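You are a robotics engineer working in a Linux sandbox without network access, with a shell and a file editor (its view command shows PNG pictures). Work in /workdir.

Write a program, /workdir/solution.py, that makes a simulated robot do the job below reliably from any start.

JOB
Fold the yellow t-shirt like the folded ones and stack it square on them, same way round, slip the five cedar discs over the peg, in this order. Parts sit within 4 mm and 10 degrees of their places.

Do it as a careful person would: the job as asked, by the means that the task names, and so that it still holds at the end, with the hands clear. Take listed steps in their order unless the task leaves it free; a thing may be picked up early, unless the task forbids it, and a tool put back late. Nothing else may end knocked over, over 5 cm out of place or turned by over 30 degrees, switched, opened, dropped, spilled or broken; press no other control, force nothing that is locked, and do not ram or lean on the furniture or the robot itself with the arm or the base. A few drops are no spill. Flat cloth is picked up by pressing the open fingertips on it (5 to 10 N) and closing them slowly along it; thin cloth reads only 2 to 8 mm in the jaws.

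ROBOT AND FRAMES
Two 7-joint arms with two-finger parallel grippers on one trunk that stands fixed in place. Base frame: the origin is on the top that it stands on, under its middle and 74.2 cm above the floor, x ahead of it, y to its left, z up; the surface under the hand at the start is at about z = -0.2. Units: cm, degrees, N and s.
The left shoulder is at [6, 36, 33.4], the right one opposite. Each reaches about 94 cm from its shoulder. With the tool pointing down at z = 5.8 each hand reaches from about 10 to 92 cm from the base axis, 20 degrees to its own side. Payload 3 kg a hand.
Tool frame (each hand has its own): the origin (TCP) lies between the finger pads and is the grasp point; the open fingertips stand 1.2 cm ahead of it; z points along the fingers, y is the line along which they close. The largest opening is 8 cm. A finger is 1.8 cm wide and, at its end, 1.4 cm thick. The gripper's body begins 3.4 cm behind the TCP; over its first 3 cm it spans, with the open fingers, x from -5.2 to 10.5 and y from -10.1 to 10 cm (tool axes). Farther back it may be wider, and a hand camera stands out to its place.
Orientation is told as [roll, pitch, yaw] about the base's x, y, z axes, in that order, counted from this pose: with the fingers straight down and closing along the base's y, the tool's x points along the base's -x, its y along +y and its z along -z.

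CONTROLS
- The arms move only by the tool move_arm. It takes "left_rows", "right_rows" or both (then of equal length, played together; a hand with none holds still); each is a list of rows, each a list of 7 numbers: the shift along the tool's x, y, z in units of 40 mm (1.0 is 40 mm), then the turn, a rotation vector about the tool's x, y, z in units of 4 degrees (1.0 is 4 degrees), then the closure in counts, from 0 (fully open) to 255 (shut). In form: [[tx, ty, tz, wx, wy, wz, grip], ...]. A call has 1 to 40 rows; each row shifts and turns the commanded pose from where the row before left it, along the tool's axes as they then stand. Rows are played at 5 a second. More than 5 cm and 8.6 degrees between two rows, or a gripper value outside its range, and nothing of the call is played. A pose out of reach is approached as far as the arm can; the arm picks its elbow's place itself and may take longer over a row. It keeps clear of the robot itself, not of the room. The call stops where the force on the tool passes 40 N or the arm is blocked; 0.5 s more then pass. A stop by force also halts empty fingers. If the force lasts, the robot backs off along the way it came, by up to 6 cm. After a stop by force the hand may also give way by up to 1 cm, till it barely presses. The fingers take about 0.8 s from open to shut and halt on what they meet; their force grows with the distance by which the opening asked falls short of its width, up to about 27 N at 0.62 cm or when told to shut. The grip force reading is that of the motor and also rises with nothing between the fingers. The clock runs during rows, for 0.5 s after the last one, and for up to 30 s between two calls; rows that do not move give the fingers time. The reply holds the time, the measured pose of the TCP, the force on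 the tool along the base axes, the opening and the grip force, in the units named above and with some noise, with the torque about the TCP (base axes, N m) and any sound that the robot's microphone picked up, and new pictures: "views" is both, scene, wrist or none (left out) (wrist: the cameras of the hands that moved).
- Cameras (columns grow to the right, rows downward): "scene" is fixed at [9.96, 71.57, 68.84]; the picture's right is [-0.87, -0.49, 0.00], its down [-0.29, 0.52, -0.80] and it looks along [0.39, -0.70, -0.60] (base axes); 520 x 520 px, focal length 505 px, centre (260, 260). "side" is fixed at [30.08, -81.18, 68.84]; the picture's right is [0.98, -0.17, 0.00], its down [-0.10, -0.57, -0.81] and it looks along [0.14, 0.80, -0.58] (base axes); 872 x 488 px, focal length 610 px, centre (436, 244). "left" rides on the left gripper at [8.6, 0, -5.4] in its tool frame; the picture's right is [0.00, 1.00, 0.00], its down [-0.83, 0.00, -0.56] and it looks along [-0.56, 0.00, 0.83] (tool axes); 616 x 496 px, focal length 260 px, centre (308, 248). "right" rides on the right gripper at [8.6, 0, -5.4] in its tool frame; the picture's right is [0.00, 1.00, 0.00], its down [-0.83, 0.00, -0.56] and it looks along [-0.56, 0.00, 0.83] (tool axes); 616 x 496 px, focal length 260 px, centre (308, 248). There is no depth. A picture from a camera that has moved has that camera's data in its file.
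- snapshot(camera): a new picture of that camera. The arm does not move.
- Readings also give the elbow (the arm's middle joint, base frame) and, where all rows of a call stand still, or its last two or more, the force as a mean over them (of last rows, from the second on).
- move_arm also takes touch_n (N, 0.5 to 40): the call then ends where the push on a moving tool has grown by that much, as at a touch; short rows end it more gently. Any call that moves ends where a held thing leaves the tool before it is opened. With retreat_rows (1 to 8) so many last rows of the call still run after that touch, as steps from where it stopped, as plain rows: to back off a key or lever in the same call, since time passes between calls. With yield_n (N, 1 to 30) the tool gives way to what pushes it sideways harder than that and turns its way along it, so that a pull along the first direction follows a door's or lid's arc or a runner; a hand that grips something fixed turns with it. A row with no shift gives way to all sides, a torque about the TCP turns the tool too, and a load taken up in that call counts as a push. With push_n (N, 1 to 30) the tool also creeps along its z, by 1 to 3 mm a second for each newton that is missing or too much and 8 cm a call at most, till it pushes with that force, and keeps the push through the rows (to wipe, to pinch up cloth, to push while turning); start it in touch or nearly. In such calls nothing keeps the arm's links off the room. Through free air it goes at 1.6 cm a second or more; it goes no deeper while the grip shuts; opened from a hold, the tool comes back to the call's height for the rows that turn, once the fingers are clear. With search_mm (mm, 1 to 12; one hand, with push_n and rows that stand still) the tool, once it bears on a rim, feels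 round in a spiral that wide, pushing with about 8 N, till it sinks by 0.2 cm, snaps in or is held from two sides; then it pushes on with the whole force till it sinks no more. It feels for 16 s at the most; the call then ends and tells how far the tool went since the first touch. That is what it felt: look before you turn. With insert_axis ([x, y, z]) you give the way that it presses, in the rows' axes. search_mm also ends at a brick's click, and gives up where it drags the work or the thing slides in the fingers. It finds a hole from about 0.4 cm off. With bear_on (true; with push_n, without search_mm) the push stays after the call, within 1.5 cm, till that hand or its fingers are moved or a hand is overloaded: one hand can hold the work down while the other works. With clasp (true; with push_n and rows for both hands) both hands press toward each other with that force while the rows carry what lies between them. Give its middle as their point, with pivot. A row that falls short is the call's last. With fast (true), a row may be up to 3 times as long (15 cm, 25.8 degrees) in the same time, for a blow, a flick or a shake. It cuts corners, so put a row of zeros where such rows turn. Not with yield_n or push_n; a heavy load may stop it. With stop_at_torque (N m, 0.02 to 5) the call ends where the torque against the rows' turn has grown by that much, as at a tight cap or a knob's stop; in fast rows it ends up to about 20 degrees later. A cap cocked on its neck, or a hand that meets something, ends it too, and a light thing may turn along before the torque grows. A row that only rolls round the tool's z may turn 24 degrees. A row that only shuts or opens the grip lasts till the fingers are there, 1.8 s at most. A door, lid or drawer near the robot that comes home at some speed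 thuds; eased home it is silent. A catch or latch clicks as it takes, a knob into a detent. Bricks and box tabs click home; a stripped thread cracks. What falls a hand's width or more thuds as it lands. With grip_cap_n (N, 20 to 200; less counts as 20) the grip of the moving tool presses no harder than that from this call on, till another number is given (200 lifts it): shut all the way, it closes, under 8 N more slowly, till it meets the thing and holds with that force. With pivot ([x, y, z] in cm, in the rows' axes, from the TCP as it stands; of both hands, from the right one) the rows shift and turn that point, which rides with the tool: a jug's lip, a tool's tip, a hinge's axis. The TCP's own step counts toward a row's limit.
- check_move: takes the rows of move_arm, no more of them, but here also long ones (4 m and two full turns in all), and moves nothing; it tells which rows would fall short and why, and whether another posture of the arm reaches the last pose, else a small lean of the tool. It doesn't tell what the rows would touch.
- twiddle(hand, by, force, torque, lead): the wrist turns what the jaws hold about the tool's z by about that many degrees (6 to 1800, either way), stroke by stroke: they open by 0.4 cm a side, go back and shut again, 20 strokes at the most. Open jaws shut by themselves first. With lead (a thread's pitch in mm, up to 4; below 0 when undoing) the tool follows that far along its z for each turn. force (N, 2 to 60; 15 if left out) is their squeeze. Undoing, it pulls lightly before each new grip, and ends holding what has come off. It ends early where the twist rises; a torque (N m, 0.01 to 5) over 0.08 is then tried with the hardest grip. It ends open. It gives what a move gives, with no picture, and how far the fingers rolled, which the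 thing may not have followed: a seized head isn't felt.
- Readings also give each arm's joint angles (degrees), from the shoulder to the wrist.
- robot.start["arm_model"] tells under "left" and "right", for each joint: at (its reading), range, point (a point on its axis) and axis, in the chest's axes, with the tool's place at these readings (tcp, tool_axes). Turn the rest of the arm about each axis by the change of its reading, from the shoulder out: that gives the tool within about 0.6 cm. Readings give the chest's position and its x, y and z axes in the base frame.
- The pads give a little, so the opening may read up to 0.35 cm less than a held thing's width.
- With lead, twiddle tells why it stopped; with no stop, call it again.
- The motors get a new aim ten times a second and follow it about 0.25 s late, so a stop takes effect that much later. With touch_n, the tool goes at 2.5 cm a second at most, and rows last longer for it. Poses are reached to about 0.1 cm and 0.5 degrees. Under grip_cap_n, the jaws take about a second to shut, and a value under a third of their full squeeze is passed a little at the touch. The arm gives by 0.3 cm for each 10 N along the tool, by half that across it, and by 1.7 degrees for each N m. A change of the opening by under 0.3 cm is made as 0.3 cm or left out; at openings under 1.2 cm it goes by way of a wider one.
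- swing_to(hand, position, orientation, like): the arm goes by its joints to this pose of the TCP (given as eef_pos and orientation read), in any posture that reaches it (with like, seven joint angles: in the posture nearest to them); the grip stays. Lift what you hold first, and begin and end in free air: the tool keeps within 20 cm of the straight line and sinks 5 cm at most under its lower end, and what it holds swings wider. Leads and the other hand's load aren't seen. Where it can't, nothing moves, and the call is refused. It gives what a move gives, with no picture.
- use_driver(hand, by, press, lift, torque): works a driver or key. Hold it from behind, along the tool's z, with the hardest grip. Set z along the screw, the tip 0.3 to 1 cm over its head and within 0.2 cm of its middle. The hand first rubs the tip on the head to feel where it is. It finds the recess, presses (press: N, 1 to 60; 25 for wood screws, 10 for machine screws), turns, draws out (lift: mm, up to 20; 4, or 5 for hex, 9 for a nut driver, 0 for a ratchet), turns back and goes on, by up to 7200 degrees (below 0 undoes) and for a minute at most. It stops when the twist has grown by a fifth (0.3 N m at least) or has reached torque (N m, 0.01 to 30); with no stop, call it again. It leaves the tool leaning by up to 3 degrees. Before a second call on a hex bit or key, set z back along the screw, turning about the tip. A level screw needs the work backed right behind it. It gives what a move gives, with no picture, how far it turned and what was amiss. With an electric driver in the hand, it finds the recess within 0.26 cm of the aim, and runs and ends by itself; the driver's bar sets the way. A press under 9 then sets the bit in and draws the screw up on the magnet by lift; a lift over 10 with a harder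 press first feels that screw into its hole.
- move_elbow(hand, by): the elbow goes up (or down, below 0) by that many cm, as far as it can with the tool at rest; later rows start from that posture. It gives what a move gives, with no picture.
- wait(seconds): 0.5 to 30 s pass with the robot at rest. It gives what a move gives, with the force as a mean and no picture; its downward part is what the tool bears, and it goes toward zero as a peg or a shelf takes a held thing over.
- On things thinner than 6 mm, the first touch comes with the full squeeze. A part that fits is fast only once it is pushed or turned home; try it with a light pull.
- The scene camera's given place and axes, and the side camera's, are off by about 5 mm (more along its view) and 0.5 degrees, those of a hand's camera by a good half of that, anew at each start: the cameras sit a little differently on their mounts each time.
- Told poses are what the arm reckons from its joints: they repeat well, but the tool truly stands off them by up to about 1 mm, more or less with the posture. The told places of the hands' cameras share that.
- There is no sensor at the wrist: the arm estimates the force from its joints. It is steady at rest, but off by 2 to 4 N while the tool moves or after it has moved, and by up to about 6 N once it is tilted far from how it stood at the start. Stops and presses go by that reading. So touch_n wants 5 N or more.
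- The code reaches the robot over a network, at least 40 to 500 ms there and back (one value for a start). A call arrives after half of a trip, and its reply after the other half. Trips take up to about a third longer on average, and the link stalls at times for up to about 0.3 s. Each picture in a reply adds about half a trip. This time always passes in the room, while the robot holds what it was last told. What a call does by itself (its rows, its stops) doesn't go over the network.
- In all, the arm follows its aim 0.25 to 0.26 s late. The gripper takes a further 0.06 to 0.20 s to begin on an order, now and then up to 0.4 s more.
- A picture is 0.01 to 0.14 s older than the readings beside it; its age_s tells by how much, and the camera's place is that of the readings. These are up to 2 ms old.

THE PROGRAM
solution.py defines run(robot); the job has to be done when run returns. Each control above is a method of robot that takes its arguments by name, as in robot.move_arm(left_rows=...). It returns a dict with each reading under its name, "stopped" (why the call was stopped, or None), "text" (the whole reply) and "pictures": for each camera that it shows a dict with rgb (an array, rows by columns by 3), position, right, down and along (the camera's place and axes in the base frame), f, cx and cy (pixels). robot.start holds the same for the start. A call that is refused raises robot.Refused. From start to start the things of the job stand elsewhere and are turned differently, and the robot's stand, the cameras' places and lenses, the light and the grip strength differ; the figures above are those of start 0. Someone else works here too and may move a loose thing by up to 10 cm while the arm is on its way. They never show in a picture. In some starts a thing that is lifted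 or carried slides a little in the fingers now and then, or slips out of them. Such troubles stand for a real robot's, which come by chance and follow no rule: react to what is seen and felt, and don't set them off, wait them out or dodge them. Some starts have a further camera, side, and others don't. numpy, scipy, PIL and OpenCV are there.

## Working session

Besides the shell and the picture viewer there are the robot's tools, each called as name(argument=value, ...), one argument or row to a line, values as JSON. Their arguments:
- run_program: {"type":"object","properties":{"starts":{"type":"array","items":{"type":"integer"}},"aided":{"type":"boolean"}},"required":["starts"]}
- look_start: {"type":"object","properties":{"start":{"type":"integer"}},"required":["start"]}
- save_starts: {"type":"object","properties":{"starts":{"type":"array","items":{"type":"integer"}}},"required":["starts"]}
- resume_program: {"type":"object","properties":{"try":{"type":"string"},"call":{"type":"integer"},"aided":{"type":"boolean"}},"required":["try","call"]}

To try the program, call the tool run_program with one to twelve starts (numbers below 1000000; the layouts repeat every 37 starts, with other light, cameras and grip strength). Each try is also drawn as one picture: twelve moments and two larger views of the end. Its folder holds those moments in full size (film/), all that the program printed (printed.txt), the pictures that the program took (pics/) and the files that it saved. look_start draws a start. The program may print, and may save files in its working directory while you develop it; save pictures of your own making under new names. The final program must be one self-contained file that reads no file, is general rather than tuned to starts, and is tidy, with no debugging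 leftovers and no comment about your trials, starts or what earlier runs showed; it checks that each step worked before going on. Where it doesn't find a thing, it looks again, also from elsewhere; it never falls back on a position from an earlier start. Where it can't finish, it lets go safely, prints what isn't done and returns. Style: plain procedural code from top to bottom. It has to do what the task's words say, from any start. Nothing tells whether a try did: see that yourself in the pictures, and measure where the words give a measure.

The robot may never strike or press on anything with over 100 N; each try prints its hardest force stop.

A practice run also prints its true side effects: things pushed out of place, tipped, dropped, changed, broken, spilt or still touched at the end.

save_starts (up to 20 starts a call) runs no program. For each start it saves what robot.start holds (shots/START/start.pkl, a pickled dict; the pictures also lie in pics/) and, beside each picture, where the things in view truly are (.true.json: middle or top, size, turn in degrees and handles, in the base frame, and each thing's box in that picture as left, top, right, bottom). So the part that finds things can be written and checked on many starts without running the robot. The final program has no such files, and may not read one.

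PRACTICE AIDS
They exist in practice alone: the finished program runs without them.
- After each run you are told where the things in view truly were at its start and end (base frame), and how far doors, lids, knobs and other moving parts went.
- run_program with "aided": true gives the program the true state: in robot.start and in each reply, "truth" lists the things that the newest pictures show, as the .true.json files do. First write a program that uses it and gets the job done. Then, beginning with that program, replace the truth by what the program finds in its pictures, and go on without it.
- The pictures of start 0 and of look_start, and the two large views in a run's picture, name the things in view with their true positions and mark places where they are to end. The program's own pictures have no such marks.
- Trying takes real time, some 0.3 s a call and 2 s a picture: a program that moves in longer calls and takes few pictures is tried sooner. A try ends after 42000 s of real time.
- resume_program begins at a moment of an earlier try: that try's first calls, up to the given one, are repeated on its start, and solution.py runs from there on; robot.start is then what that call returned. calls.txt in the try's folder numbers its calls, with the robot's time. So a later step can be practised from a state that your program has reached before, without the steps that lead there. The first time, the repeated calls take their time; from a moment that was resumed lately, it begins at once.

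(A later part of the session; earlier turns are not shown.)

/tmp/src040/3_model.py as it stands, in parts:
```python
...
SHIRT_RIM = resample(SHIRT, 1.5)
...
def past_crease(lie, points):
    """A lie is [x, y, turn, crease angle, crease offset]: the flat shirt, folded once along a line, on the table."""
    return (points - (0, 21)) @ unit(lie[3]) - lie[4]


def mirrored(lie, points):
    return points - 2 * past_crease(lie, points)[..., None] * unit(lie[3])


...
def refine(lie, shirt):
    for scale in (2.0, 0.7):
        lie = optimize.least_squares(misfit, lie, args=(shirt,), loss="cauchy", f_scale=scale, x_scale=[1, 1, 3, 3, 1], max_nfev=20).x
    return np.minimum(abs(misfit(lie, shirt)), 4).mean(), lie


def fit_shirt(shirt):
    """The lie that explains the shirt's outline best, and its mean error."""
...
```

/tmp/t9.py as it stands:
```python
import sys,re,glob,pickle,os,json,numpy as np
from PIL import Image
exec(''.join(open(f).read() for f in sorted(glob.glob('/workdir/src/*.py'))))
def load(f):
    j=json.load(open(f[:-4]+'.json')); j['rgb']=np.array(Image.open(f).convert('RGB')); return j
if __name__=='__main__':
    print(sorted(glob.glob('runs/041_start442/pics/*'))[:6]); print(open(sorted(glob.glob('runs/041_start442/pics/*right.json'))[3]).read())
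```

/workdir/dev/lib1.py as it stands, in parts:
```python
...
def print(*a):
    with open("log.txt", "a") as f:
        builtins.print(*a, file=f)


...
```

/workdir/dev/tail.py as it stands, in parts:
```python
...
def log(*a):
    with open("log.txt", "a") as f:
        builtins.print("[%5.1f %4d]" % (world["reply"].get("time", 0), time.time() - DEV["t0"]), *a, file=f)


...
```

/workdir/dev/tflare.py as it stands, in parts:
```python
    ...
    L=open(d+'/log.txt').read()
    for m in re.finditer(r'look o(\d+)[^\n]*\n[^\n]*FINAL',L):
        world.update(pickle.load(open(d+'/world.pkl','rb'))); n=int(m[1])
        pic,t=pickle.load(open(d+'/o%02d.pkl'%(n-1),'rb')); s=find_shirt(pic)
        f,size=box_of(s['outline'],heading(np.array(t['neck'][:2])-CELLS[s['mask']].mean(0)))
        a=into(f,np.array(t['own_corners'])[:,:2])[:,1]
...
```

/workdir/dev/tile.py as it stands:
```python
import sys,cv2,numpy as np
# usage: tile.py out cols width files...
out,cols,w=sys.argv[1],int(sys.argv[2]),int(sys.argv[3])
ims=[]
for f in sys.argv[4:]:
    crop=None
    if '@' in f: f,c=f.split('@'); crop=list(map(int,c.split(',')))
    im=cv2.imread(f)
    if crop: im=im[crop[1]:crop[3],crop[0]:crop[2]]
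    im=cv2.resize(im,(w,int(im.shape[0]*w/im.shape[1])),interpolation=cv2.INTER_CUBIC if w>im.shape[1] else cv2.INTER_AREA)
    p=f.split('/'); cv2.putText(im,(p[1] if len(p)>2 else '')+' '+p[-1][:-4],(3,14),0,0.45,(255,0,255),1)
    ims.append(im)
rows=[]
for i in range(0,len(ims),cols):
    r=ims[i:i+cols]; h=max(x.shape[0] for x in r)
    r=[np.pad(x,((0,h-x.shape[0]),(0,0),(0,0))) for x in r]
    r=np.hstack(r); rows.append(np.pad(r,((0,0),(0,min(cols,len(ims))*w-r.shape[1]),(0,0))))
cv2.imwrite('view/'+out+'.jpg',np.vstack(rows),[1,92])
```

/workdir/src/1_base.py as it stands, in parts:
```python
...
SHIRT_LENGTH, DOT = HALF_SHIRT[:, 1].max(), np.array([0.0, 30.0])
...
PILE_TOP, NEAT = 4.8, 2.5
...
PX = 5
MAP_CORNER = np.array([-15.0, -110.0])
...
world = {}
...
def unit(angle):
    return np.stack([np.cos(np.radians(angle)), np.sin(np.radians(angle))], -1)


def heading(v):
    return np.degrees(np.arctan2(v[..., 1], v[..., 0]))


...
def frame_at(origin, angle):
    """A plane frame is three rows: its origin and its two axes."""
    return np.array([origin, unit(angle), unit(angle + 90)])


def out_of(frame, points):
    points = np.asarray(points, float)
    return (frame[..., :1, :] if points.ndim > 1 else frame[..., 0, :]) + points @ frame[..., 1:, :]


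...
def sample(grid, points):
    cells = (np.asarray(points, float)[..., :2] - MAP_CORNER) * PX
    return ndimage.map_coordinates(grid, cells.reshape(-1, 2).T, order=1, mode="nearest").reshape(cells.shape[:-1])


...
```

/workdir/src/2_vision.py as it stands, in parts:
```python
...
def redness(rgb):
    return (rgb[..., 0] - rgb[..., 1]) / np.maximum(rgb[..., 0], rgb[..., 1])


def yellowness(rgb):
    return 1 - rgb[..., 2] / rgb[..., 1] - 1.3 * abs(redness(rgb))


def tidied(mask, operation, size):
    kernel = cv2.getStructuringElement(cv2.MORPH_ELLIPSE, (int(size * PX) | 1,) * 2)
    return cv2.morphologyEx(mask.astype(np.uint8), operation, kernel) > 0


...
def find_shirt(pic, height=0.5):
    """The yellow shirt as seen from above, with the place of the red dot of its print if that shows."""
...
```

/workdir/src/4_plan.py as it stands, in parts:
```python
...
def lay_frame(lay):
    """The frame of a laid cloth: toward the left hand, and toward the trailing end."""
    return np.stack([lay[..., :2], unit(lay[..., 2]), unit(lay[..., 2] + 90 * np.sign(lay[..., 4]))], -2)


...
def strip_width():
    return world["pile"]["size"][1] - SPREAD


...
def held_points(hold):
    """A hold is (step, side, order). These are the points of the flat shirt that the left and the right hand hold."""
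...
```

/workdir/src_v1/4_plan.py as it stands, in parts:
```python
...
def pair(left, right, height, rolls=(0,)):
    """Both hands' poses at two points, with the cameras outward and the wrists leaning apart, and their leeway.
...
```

```bash
cd /workdir; for s in 421 442 447 448 449 450 451 452 453 454 455 456; do echo "== $s $(cat runs/042_start$s/printed.txt | head -3)"; grep -h "FINAL" runs/042_start$s/log.txt | cut -c14-140; done; F=""; for s in 421 442 447 448 449 450 451 452 453 454 455 456; do F="$F $(ls runs/042_start$s/final*.png | tail -1)@0,0,300,340"; done; python3 dev/tile.py f42 6 300 $F
```

```text
== 421 
FINAL widths [16.0, 17.7, 19.1, 20.0, 20.5]
FINAL fault 1.8 at [0.0, 0.8] 4.0 size [23.7, 20.5] fill 0.85 None None
== 442 
FINAL widths [16.4, 16.8, 17.6, 18.1, 17.9]
FINAL fault 1.6 at [0.1, 0.7] -7.0 size [22.3, 18.2] fill 0.90 None None
== 447 
FINAL widths [16.6, 17.5, 18.3, 18.9, 19.0]
FINAL fault 1.0 at [0.6, -0.5] -2.0 size [22.9, 19.0] fill 0.88 None None
== 448 
FINAL widths [15.8, 15.7, 16.7, 17.3, 16.9]
FINAL fault 1.6 at [0.3, 0.2] 1.0 size [22.0, 17.4] fill 0.89 None None
== 449 
FINAL widths [15.8, 16.2, 16.7, 17.7, 18.2]
FINAL fault 1.9 at [1.6, 0.8] 0.5 size [22.9, 18.2] fill 0.87 None None
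== 450 
FINAL widths [15.4, 16.4, 18.4, 19.7, 19.7]
FINAL fault 2.0 at [-0.6, -0.0] -6.0 size [22.7, 19.9] fill 0.82 None None
== 451 
FINAL widths [16.1, 16.6, 18.6, 19.6, 19.0]
FINAL fault 1.5 at [0.7, 0.6] 2.0 size [22.8, 19.9] fill 0.83 None None
== 452 
FINAL widths [16.4, 17.3, 18.1, 18.4, 18.3]
FINAL fault 2.4 at [-1.3, 1.3] 4.0 size [22.8, 18.5] fill 0.90 None None
FINAL widths [17.0, 18.0, 19.0, 20.1, 19.9]
FINAL fault 2.1 at [0.5, 1.5] 2.0 size [22.3, 20.2] fill 0.85 None None
== 453 
FINAL widths [16.1, 16.1, 16.7, 17.4, 17.4]
FINAL fault 2.5 at [-0.5, 0.1] 7.5 size [22.5, 17.6] fill 0.89 None None
FINAL widths [15.4, 16.2, 16.6, 17.0, 16.7]
FINAL fault 2.0 at [-1.0, 0.3] 3.0 size [22.6, 17.0] fill 0.91 None None
== 454 
FINAL widths [15.4, 16.3, 17.7, 18.2, 17.9]
FINAL fault 1.2 at [1.1, 0.0] -1.5 size [22.6, 18.2] fill 0.88 None None
== 455 
FINAL widths [16.1, 17.5, 18.7, 19.4, 19.8]
FINAL fault 1.6 at [-1.1, 1.2] 4.0 size [22.7, 19.8] fill 0.87 None None
== 456 
FINAL widths [16.8, 17.9, 18.7, 19.3, 19.4]
FINAL fault 1.7 at [0.5, 0.3] 4.0 size [22.4, 19.5] fill 0.89 None None
```

View /workdir/view/f42.jpg

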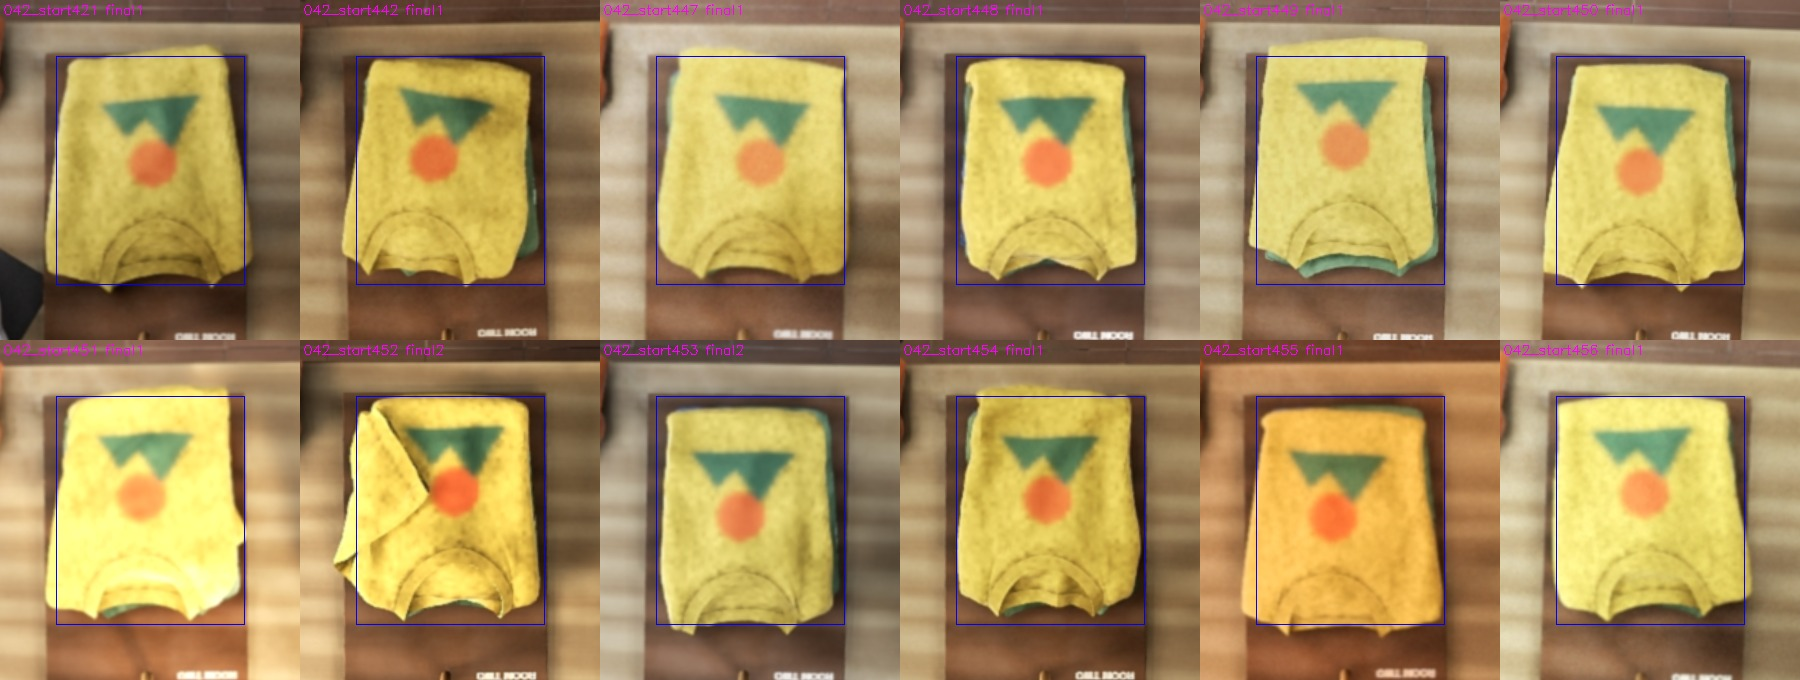

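```bash
cd /workdir; python3 dev/lg.py 042 452 | cut -c1-220 | head -70; ls runs/042_start452/o*.png | wc -l; python3 dev/tile.py s452 5 380 $(ls runs/042_start452/o*.png | tail -15)
```

```text
== 452 
o02 MISS[(r,4.55,1.4)] 
o04 e1.28/0 sleeves+1L c0 (116>97) r-33 
o05 e0.24/-1 diagonal+1L c0 (130>108) r-33 
o06 e0.30/0 edge-1L c0 (64>113) r-41 {stopped in row 4 (right hand): the force on the to} 
o07 e0.33/-1 edge-1L c0 (105>110) r-42 
o08 e0.53/1 crease+1L c2 (111>112) r36 
o09 fold c0 (112>112) r-15 
o10 STRIP True [18.2, 45.0] widths [18.2, 17.6, 16.9, 16.7, 16.1] dot [1.7, 10.6] fold c1 (22>93) r20 
o11 FINAL fault 2.4 at [-1.3, 1.3] 4.0 size [22.8, 18.5] fill 0.90 None None 
o12 CUT 
o14 sleeves+1L c0 (106>97) r-33 
o15 e0.27/0 diagonal+1R c1 (121>112) r-33 
o16 e0.27/0 edge+1L c13 (-18>97) r38 Rself1.3@6 Rtip0.9@14 
o17 e0.31/1 crease+1L c4 (100>108) r36 
o18 fold c0 (108>108) r-15 
o19 STRIP True [18.6, 44.4] widths [17.1, 17.3, 17.6, 17.7, 18.4] dot [-1.7, 9.9] fold c0 (16>91) r20 
o20 FINAL fault 2.1 at [0.5, 1.5] 2.0 size [22.3, 20.2] fill 0.85 None None grip_centred False [7.95, 6.44] fetch_disc False [7.95, 5.58] {the right tool went since the first touch: [-0.06,} {the right tool went since th
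20
```

View /workdir/view/s452.jpg

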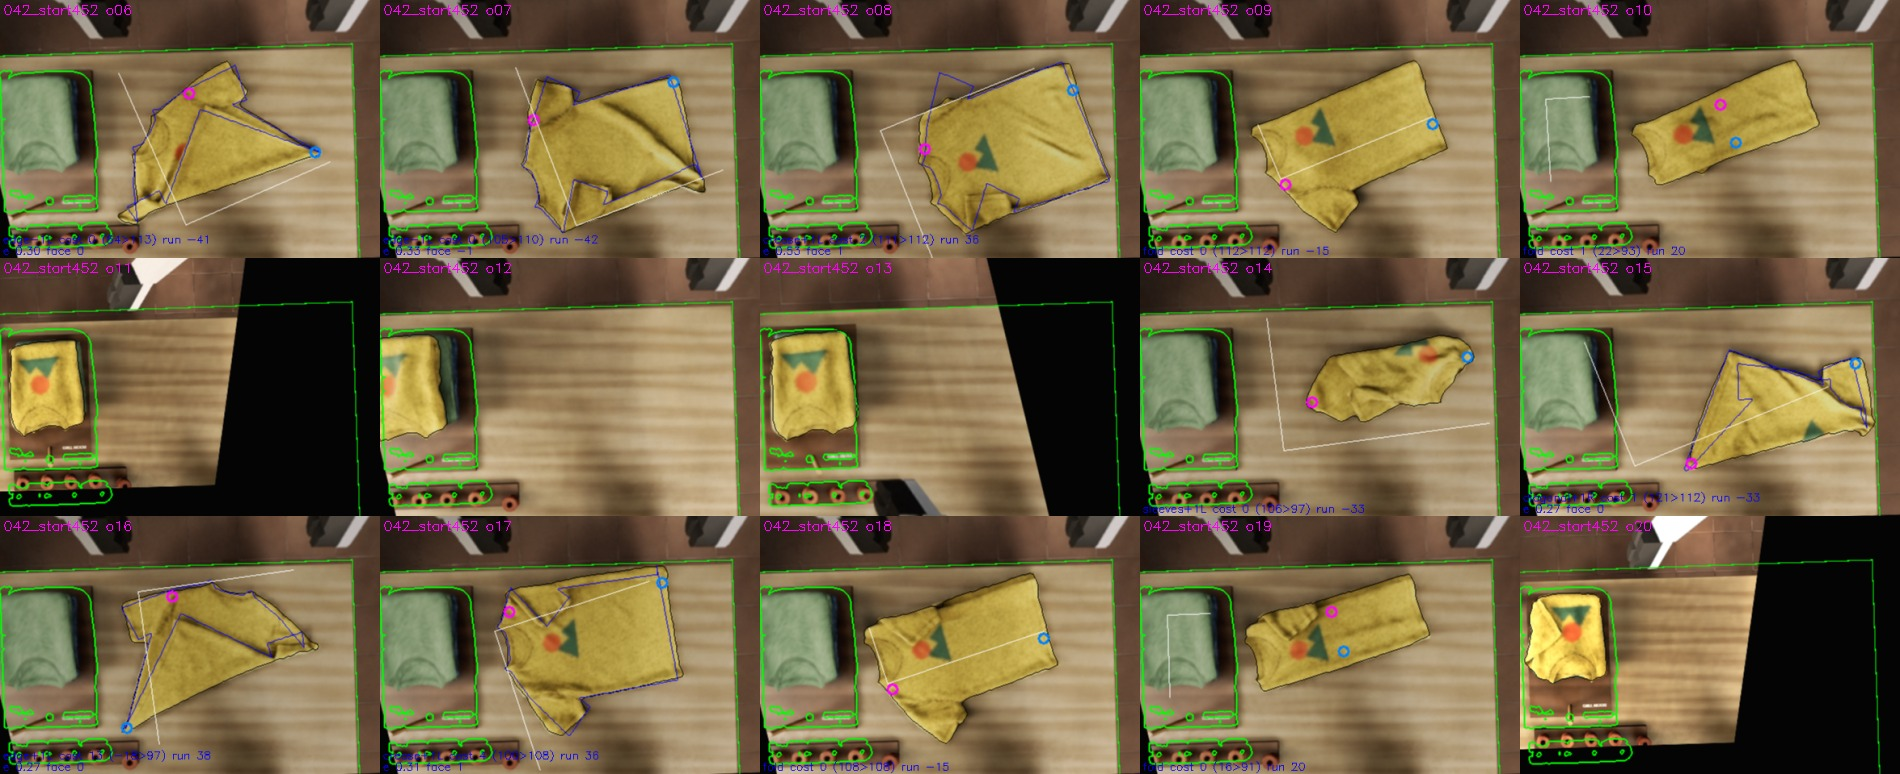

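```bash
cd /workdir; cat > /tmp/t14.py <<'E'
exec(open('/tmp/t9.py').read().split("if __name__")[0])
from multiprocessing import Pool
def one(d):
    out=[]
    if not os.path.exists(d+'/world.pkl'): return out
    world.update(pickle.load(open(d+'/world.pkl','rb')))
    for f in sorted(glob.glob(d+'/m*.pkl')):
        m=pickle.load(open(f,'rb'))
        if m.get('hold',('',))[0]!='crease': continue
        n=int(f[-6:-4]); pic=pickle.load(open(d+'/o%02d.pkl'%n,'rb'))[0]
        s=find_shirt(pic); e,lie=fit_shirt(s); side=m['hold'][1]
        P=SHIRT_RIM[past_crease(lie,SHIRT_RIM)>0]; M=mirrored(lie,P)
        own=P[:,0]*side>8
        ov=(strip_width()/2-M[own,0]*side).max() if own.any() else -99
        tip=sample(s['depth'],out_of(frame_at(lie[:2],lie[2]),np.array([21*side,27.5])))
        out.append((d,n,round(e,2),round(ov,1),round(float(tip),1)))
    return out
with Pool(2) as p: R=sum(p.map(one,sorted(glob.glob('runs/04[012]_start*'))),[])
pickle.dump(R,open('/tmp/creases.pkl','wb'))
for r in sorted(R,key=lambda r:-r[3]): print(r[0][5:].replace('_start',':'),*r[1:],end=' | ')
E
python3 /tmp/t14.py
```

```text
041:431 6 0.27 7.7 -8.8 | 040:431 7 0.3 7.6 -8.4 | 042:454 6 0.29 7.1 -8.3 | 042:447 5 0.29 6.7 -8.1 | 040:431 13 0.27 6.3 -7.8 | 041:421 33 0.21 6.1 -7.6 | 040:413 6 0.26 6.0 -7.9 | 040:436 12 0.35 6.0 -8.2 | 041:14 11 0.45 6.0 -7.4 | 042:450 5 0.27 5.9 -7.6 | 040:424 7 0.33 5.7 -7.9 | 041:421 19 0.25 5.5 -7.5 | 040:436 11 0.25 5.0 -7.5 | 041:441 6 0.29 4.9 -7.3 | 042:452 17 0.31 4.8 -7.4 | 040:407 10 0.24 4.1 -6.8 | 041:14 15 0.55 4.1 -6.4 | 042:448 5 0.26 2.5 -5.8 | 041:428 26 0.37 2.3 -5.9 | 040:409 27 0.25 1.7 -5.8 | 040:409 6 0.33 -99 1.5 | 040:409 16 0.32 -99 1.3 | 040:409 22 0.27 -99 1.8 | 040:413 18 0.26 -99 1.6 | 040:416 9 0.35 -99 -0.4 | 040:416 15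 0.25 -99 1.7 | 040:420 8 0.3 -99 1.9 | 040:421 7 0.28 -99 1.3 | 040:424 15 0.41 -99 1.5 | 040:424 22 0.29 -99 1.8 | 040:428 6 0.45 -99 1.1 | 040:428 10 0.31 -99 1.8 | 040:428 13 0.39 -99 2.4 | 040:428 14 0.32 -99 2.1 | 040:428 17 0.42 -99 2.2 | 040:428 18 0.38 -99 1.6 | 040:428 19 0.42 -99 1.5 | 040:428 20 0.46 -99 1.5 | 040:428 23 0.42 -99 2.1 | 040:428 24 0.39 -99 1.6 | 040:428 25 0.41 -99 1.3 | 040:428 26 0.4 -99 1.3 | 040:428 28 0.44 -99 1.9 | 040:431 19 0.24 -99 1.4 | 040:435 7 0.38 -99 1.2 | 040:439 7 0.3 -99 1.5 | 041:14 25 0.49 -99 -0.9 | 041:24 6 0.39 -99 1.6 | 041:421 6 0.26 -99 1.3 | 041:421 12 0.28 -99 1.4 | 041:428 6 0.55 -99 1.3 | 041:428 8 0.32 -99 0.3 | 041:428 17 0.36 -99 1.4 | 041:436 8 0.28 -99 1.9 | 041:441 8 0.19 -99 2.6 | 041:441 10 0.28 -99 1.8 | 041:441 15 0.42 -99 1.3 | 041:441 23 0.4 -99 2.2 | 041:441 25 0.34 -99 1.7 | 041:442 6 0.4 -99 1.5 | 041:443 8 0.57 -99 1.6 | 041:444 8 0.34 -99 1.4 | 041:445 8 0.25 -99 1.4 | 041:445 18 0.35 -99 1.6 | 041:446 6 0.32 -99 1.7 | 042:421 7 0.4 -99 -0.6 | 042:442 6 0.27 -99 1.7 | 042:449 5 0.33 -99 2.0 | 042:450 11 0.28 -99 1.3 | 042:451 7 0.43 -99 1.0 | 042:452 8 0.53 -99 -3.3 | 042:453 6 0.2 -99 1.8 | 042:453 15 0.2 -99 1.4 | 042:455 6 0.32 -99 1.7 | 042:456 6 0.4 -99 1.4 | 
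```

```bash
cd /workdir; cat > /tmp/t15.py <<'E'
exec(open('/tmp/t9.py').read().split("if __name__")[0])
R=[r for r in sorted(pickle.load(open('/tmp/creases.pkl','rb')),key=lambda r:-r[3]) if r[3]>0 or r[4]<0]
tiles=[]
for d,n,*_ in R:
    world.update(pickle.load(open(d+'/world.pkl','rb'))); pair=[]
    for k in (n,n+1):
        s=find_shirt(pickle.load(open(d+'/o%02d.pkl'%k,'rb'))[0]); c=(s['outline'].min(0)+s['outline'].max(0))/2
        im=cv2.getRectSubPix(np.clip(s['rgb'][...,::-1],0,255).astype('uint8'),(270,240),tuple(map(float,((c-MAP_CORNER)*PX)[::-1])))[::-1,::-1].copy()
        pair.append(cv2.resize(im,(236,210),interpolation=cv2.INTER_AREA))
    im=np.hstack(pair); cv2.putText(im,'%s:%d'%(d[5:].replace('_start',':'),n),(2,12),0,.45,(255,0,0),1); tiles.append(im)
tiles+=[0*tiles[0]]*(-len(tiles)%4); cv2.imwrite('view/cr.jpg',np.vstack([np.hstack(tiles[i:i+4]) for i in range(0,len(tiles),4)]))
E
python3 /tmp/t15.py
```

```text
(no output)
```

View /workdir/view/cr.jpg

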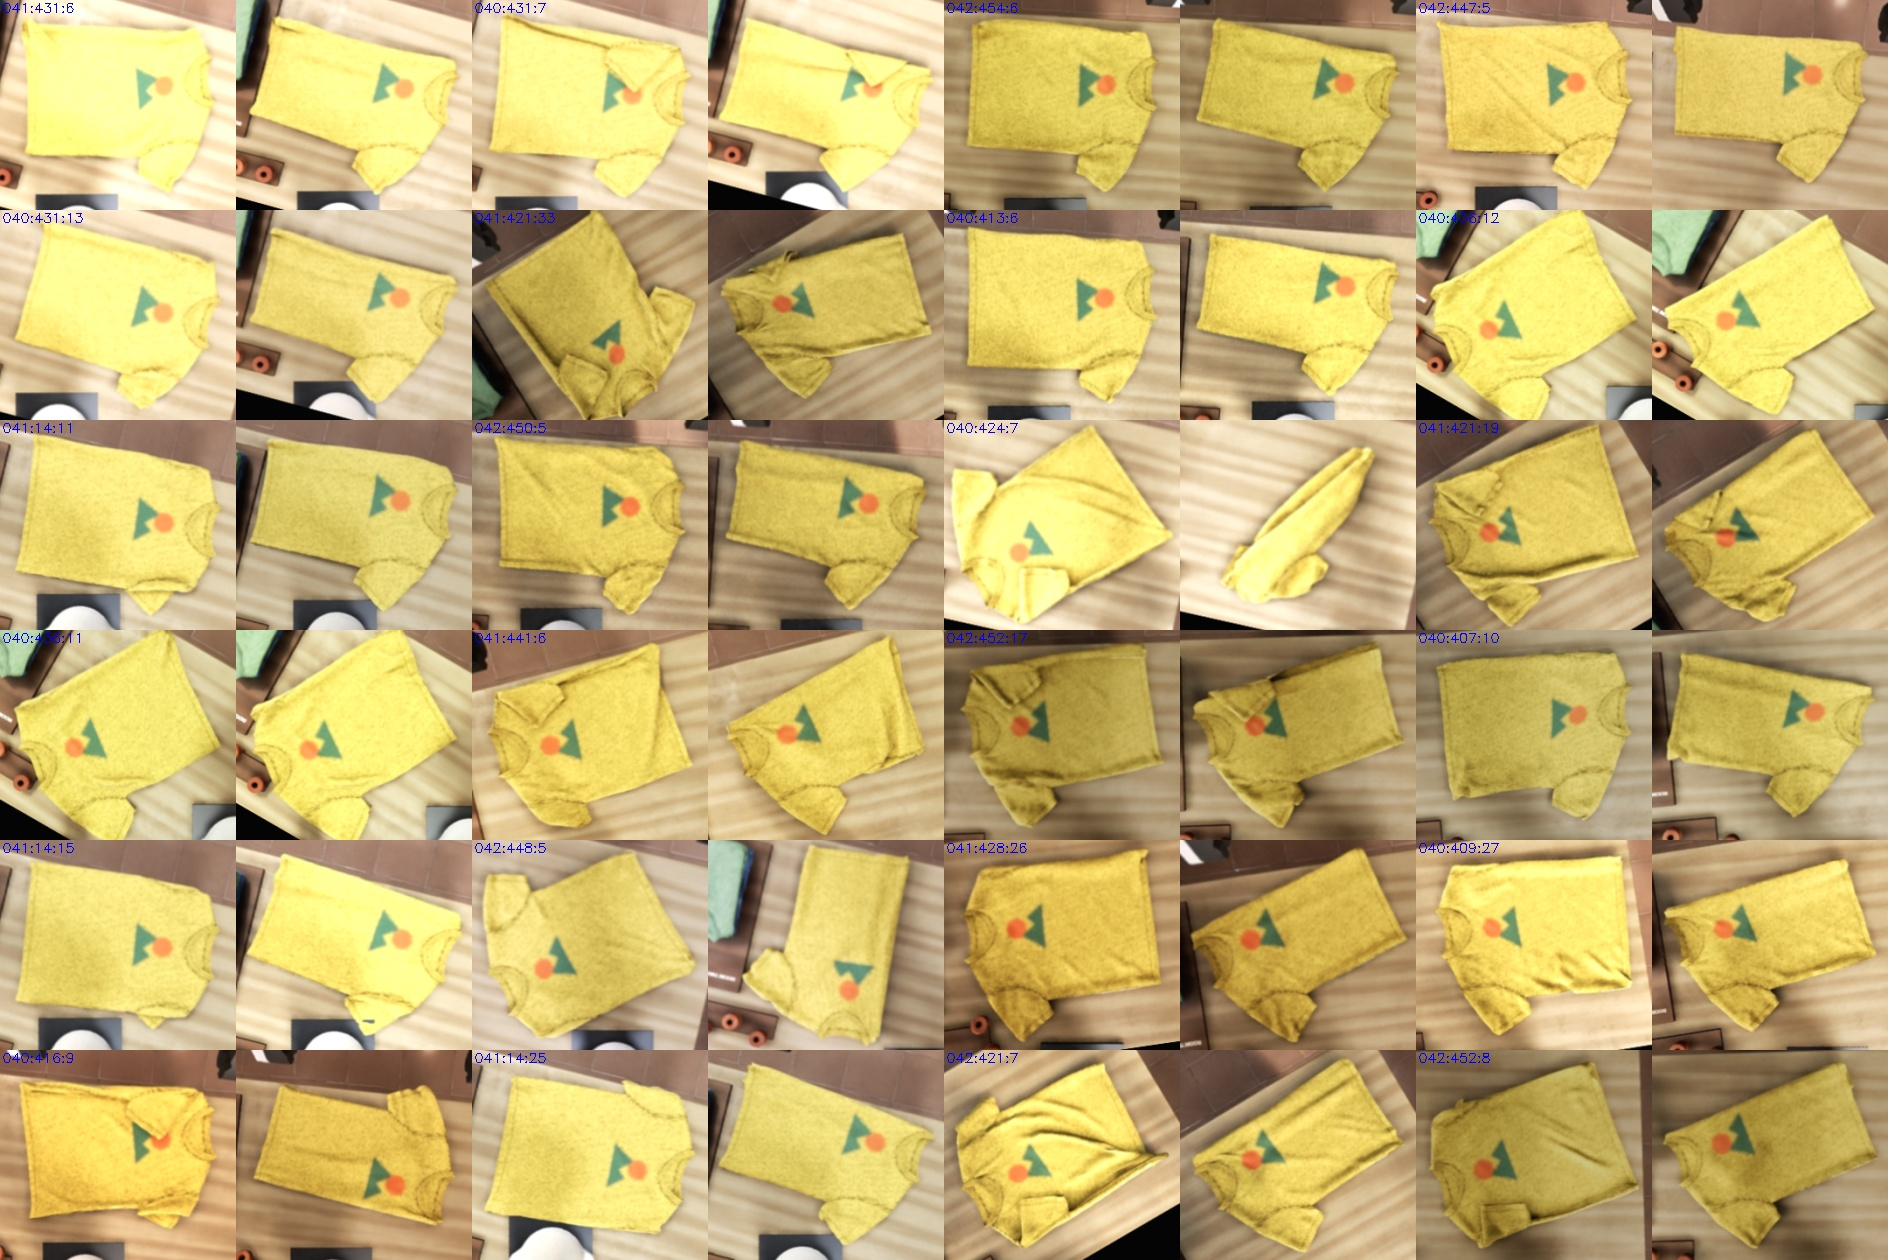

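```bash
cd /workdir; cat > /tmp/t16.py <<'E'
# cache rectified pictures: before crease, after crease, strips, finals (in shirt coords u,v at 5 px/cm)
exec(open('/tmp/t9.py').read().split("if __name__")[0])
from multiprocessing import Pool
def one(d):
    out=[]
    if not os.path.exists(d+'/world.pkl'): return out
    world.update(pickle.load(open(d+'/world.pkl','rb'))); txt=open(d+'/log.txt').read()
    def S(n,*a): return find_shirt(pickle.load(open(d+'/o%02d.pkl'%n,'rb'))[0],*a)
    def keep(kind,n,s,fr,side):
        G=out_of(fr,np.stack(np.meshgrid(np.arange(-20,20,.2)*side,np.arange(0,44,.2),indexing='ij'),-1))
        out.append(dict(kind=kind,name=d[5:].replace('_start',':')+':%d'%n,rgb=np.stack([sample(s['rgb'][...,c],G) for c in range(3)],-1),depth=sample(s['depth'],G)))
    for f in sorted(glob.glob(d+'/m*.pkl')):
        m=pickle.load(open(f,'rb')); n=int(f[-6:-4])
        if m.get('hold',('',))[0]!='crease': continue
        s=S(n); e,lie=fit_shirt(s); side=m['hold'][1]; keep('before',n,s,frame_at(lie[:2],lie[2]),side)
        if not os.path.exists(d+'/o%02d.pkl'%(n+1)): continue
        held = held_points(m["hold"]); turn = m["lay"][2] - heading(held[0] - held[1])
        origin = out_of(frame_at(out_of(lay_frame(m["lay"]), (0, -1)), turn), -held.mean(0))
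        s=S(n+1); e,lie=refine(np.r_[origin, turn, 90 - 90 * side, abs(held[0, 0])],s)
        if e<.9: keep('after',n+1,s,frame_at(lie[:2],lie[2]),side)
    for n in re.findall(r'look o(\d+)[^\n]*\n[^\n]*FINAL widths',txt):
        s=S(int(n),PILE_TOP+1.5)
        if s['dot'] is None: continue
        a=heading(world['pile']['frame'][1])+90; keep('final',int(n),s,frame_at(out_of(frame_at(s['dot'],a),-DOT),a),1)
    return out
with Pool(2) as p: R=sum(p.map(one,sorted(glob.glob('runs/04[0-9]_start*'))),[])
pickle.dump(R,open('/tmp/rect.pkl','wb')); print(len(R))
E
python3 /tmp/t16.py; cat > /tmp/t17.py <<'E'
exec(open('/tmp/t9.py').read().split("if __name__")[0])
import warnings; warnings.simplefilter('ignore')
R=pickle.load(open('/tmp/rect.pkl','rb'))
POS={'before':'040:431:7 041:421:33 040:424:7 041:421:19 041:441:6 042:452:17','after':'040:431:8 041:421:34 041:421:20 042:452:18','final':'042:452:20'}
def smp(g,p): return ndimage.map_coordinates(g,((p+(20,0))*5).reshape(-1,2).T,order=1,mode='nearest').reshape(p.shape[:-1])
def score(r,box,half=1.5,w=0.6,agg=np.median):
    rgb=r['rgb']; m=r['depth']>0; tint=redness(rgb)-np.median(redness(rgb)[m]); yl=yellowness(rgb)
    printed=tidied(tidied(abs(tint)>0.08,cv2.MORPH_OPEN,0.8)&m,cv2.MORPH_DILATE,0.8)
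    shade=np.where((r['depth']>0.6)&~printed,np.log(rgb).mean(-1),np.nan)
    pts=np.stack(np.meshgrid(np.arange(*box[:2],.25),np.arange(*box[2:],.25)),-1).reshape(-1,2)
    a=np.arange(0,180,12)[:,None,None]
    probe=np.linspace(-half,half,9)[:,None,None]*unit(a)+np.array([-w,0,w])[:,None]*unit(a+90)
    v=smp(shade,pts[:,None,None,None]+probe)
    d=agg(np.minimum(v[...,0],v[...,2])-v[...,1],-1)
    grain=np.nanmedian(abs(shade[3:]-shade[:-3]))
    return np.nanmax(d),grain
if __name__=='__main__':
  for kind,box in (('before',(4,10.5,22,34)),('after',(2,7,22,34)),('final',(-7,7,22,34))):
    o=[(score(r,box),r['name']) for r in R if r['kind']==kind]
    for key in (lambda x:x[0][0],lambda x:x[0][0]/x[0][1]):
        o.sort(key=lambda x:-key(x)); print(kind,len(o),' '.join('%s%s %.3f'%('*'*(n in POS[kind].split()),n,key((s,n))) for i,(s,n) in enumerate(o) if i<11 or n in POS[kind].split()),'median %.3f'%np.median([key(x) for x in o]))
E
python3 /tmp/t17.py
```

```text
183
before 75 040:428:19 0.680 040:428:20 0.611 *042:452:17 0.586 040:428:14 0.376 040:428:26 0.332 *041:421:19 0.330 *041:441:6 0.284 040:428:18 0.240 *041:421:33 0.233 040:428:25 0.206 *040:424:7 0.202 *040:431:7 0.091 median 0.056
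before 75 *042:452:17 15.808 040:428:19 12.979 040:428:20 11.794 *040:424:7 11.138 *041:441:6 9.683 *041:421:19 8.682 040:424:15 8.234 *040:431:7 6.107 *041:421:33 6.086 041:431:6 5.995 040:428:23 5.868 median 1.932
after 69 040:428:25 0.421 042:421:8 0.338 041:421:13 0.315 *041:421:20 0.296 041:445:9 0.245 040:416:10 0.231 042:451:8 0.229 040:428:29 0.220 040:428:27 0.195 *042:452:18 0.192 *041:421:34 0.158 *040:431:8 0.103 median 0.054
after 69 042:451:8 9.103 041:421:13 8.487 *040:431:8 8.337 040:428:25 7.759 041:445:9 7.647 *041:421:20 7.632 042:421:8 7.140 040:416:10 6.775 040:420:9 6.617 *042:452:18 5.327 040:428:29 5.213 *041:421:34 4.073 median 2.155
final 39 *042:452:20 0.328 041:442:9 0.138 041:444:11 0.138 042:453:20 0.132 042:452:11 0.130 042:454:9 0.110 041:428:11 0.083 040:416:18 0.083 042:442:9 0.081 040:421:10 0.075 042:453:9 0.073 median 0.050
final 39 *042:452:20 6.035 041:442:9 3.565 042:453:20 3.485 041:436:11 2.951 040:416:18 2.807 041:14:18 2.515 042:454:9 2.301 040:424:25 2.292 042:442:9 2.282 042:451:11 2.224 042:452:11 2.194 median 1.824
```

```bash
cd /workdir; cat > /tmp/t18.py <<'E'
exec(open('/tmp/t17.py').read().split("\nif __name__")[0])
def show(items,cols=10):
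    T=[]
    for kind,n in items:
        r=[r for r in R if r['kind']==kind and r['name']==n][0]
        im=np.clip(r['rgb'][50:175,90:215,::-1],0,255).astype('uint8').transpose(1,0,2)[::-1]; im=cv2.resize(im,(188,188),interpolation=cv2.INTER_CUBIC)
        cv2.putText(im,kind[0]+n,(2,12),0,.42,(255,0,0),1); T.append(im)
    T+=[0*T[0]]*(-len(T)%cols); cv2.imwrite('view/cr.jpg',np.vstack([np.hstack(T[i:i+cols]) for i in range(0,len(T),cols)]))
if __name__=='__main__':
  show([('before',n) for n in '042:452:17 041:421:19 041:441:6 041:421:33 040:424:7 040:431:7 040:428:19 040:428:14 040:424:15 041:431:6'.split()]+[('after',n) for n in '041:421:20 042:452:18 041:421:34 040:431:8 040:428:25 042:421:8 041:421:13 041:445:9 040:416:10 042:451:8'.split()]+[('final',n) for n in '042:452:20 041:442:9 041:444:11 042:453:20 042:452:11 042:454:9 041:428:11 040:416:18 042:442:9 041:436:11'.split()])
E
python3 /tmp/t18.py
```

```text
(no output)
```

View /workdir/view/cr.jpg

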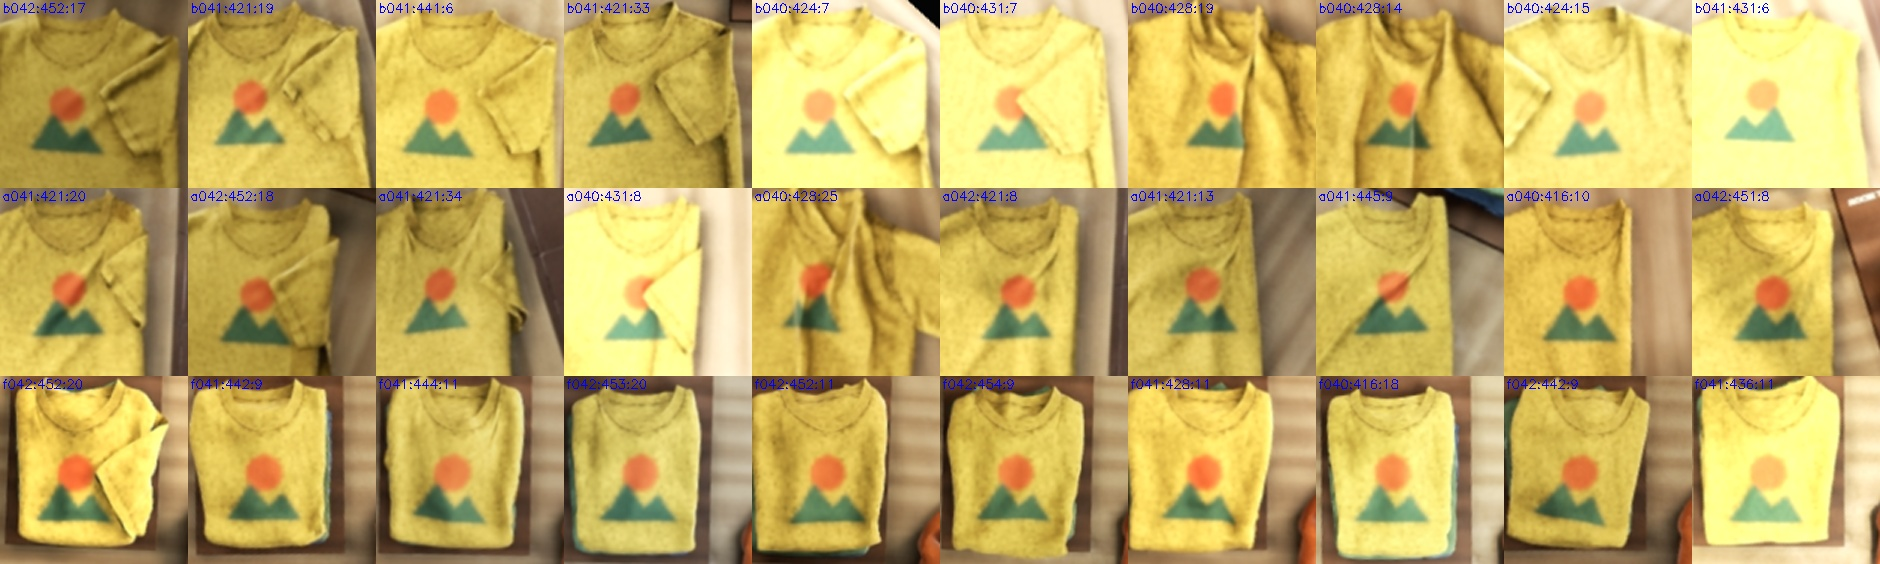

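```bash
cd /workdir; cat > /tmp/t19.py <<'E'
exec(open('/tmp/t17.py').read().split("\nif __name__")[0])
def score(r,box,half,w,agg,chan):
    rgb=r['rgb']; m=r['depth']>0; tint=redness(rgb)-np.median(redness(rgb)[m])
    printed=tidied(tidied(abs(tint)>0.08,cv2.MORPH_OPEN,0.8)&m,cv2.MORPH_DILATE,0.8)
    shade=np.where((r['depth']>0.6)&~printed,np.log(rgb).mean(-1) if chan==0 else np.log(rgb.sum(-1)),np.nan)
    pts=np.stack(np.meshgrid(np.arange(*box[:2],.25),np.arange(*box[2:],.25)),-1).reshape(-1,2)
    a=np.arange(0,180,12)[:,None,None]
    probe=np.linspace(-half,half,9)[:,None,None]*unit(a)+np.array([-w,0,w])[:,None]*unit(a+90)
    v=smp(shade,pts[:,None,None,None]+probe)
    d=agg(np.minimum(v[...,0],v[...,2])-v[...,1],-1)
    grain=np.nanmedian(abs(shade[3:]-shade[:-3]))
    return np.nanmax(d),grain
B=[]
for r in R:
    if r['kind']=='before':
        for flip in (0,1):
            q=dict(r,rgb=np.roll(r['rgb'][::-1],1,0),depth=np.roll(r['depth'][::-1],1,0),name=r['name']+'f') if flip else r
            if smp(q['depth'],np.array([21,27.5]))<-3: B.append(q)
q25=lambda x,ax:np.sort(x,ax)[...,2]+0*x.sum(ax)
for half,w,agg,chan in [(1.5,.6,np.median,0),(2,.6,q25,0),(2,.6,q25,1)]:
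  print(half,w,agg.__name__,chan)
  for kind,S,box in (('before',B,(4,12,22,34)),('final',[r for r in R if r['kind']=='final'],(-6.5,6.5,22,34))):
    o=[(score(r,box,half,w,agg,chan),r['name']) for r in S]
    key=lambda x:x[0][0]/(x[0][1]+.01)
    o.sort(key=lambda x:-key(x)); print('  ',kind,len(o),' '.join('%s%s %.1f'%('*'*(n in POS[kind].split()),n[2:],key((s,n))) for i,(s,n) in enumerate(o) if i<(20 if kind=='before' else 5) or n in POS[kind].split()),'median %.1f'%np.median([key(x) for x in o]))
E
python3 /tmp/t19.py
```

```text
1.5 0.6 median 0
   before 75 0:421:7f 13.7 *2:452:17 12.5 1:421:12f 8.6 2:452:8f 8.3 1:444:8f 8.3 0:439:7f 8.3 1:445:18f 8.2 2:421:7f 8.0 *1:421:33 7.7 0:424:15f 7.3 *1:441:6 7.2 2:451:7f 7.2 *0:424:7 7.2 1:436:8f 6.9 *1:421:19 6.9 1:421:6f 5.7 0:416:15f 5.7 0:428:6f 5.6 2:456:6f 5.5 1:446:6f 5.2 *0:431:7 3.7 median nan
   final 39 *2:452:20 5.1 1:442:9 2.8 2:453:20 2.8 0:416:18 2.1 2:454:9 1.9 median 1.3
2 0.6 <lambda> 0
   before 75 *2:452:17 10.5 0:421:7f 9.7 1:421:12f 6.8 1:445:18f 6.4 *1:421:19 6.2 *1:441:6 6.1 *0:424:7 6.1 0:439:7f 5.2 2:452:8f 5.0 0:424:15f 4.5 2:456:6f 4.4 1:436:8f 4.4 1:444:8f 4.2 0:416:15f 4.2 2:451:7f 4.1 *1:421:33 3.6 0:428:6f 3.6 2:453:15f 3.5 0:416:9f 3.4 1:445:8f 3.3 *0:431:7 1.7 median nan
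   final 39 *2:452:20 2.8 2:453:20 2.6 0:416:18 1.4 2:450:15 1.2 1:446:9 1.1 median 0.8
2 0.6 <lambda> 1
   before 75 *2:452:17 9.5 0:421:7f 8.7 1:421:12f 7.1 *0:424:7 6.5 1:445:18f 6.2 *1:421:19 5.8 *1:441:6 5.7 0:439:7f 4.9 2:452:8f 4.7 2:456:6f 4.3 0:424:15f 4.2 1:444:8f 4.2 0:416:15f 4.2 2:451:7f 4.1 1:436:8f 3.9 0:428:6f 3.7 2:453:15f 3.5 0:416:9f 3.5 *1:421:33 3.5 2:421:7f 3.5 *0:431:7 1.6 median nan
   final 39 2:453:20 2.6 *2:452:20 2.6 0:416:18 1.4 1:14:28 1.2 1:444:11 1.2 median 0.7
```

```bash
cd /workdir; cat > /tmp/t20.py <<'E'
exec(open('/tmp/t19.py').read().split("\nq25")[0])
o=[]
for r in B:
    s,g=score(r,(4,12,22,34),1.5,.6,np.median,0); o.append((np.nan_to_num(s/(g+.01)),r))
o.sort(key=lambda x:-x[0]); T=[]
for s,r in o:
    im=np.clip(r['rgb'][80:190,90:215,::-1],0,255).astype('uint8').transpose(1,0,2)[::-1].copy()
    cv2.putText(im,'%.1f'%s,(2,12),0,.42,(255,0,0),1); T.append(im)
cols=15; T+=[0*T[0]]*(-len(T)%cols); cv2.imwrite('view/cr.jpg',np.vstack([np.hstack(T[i:i+cols]) for i in range(0,len(T),cols)]))
E
python3 /tmp/t20.py
```

```text
(no output)
```

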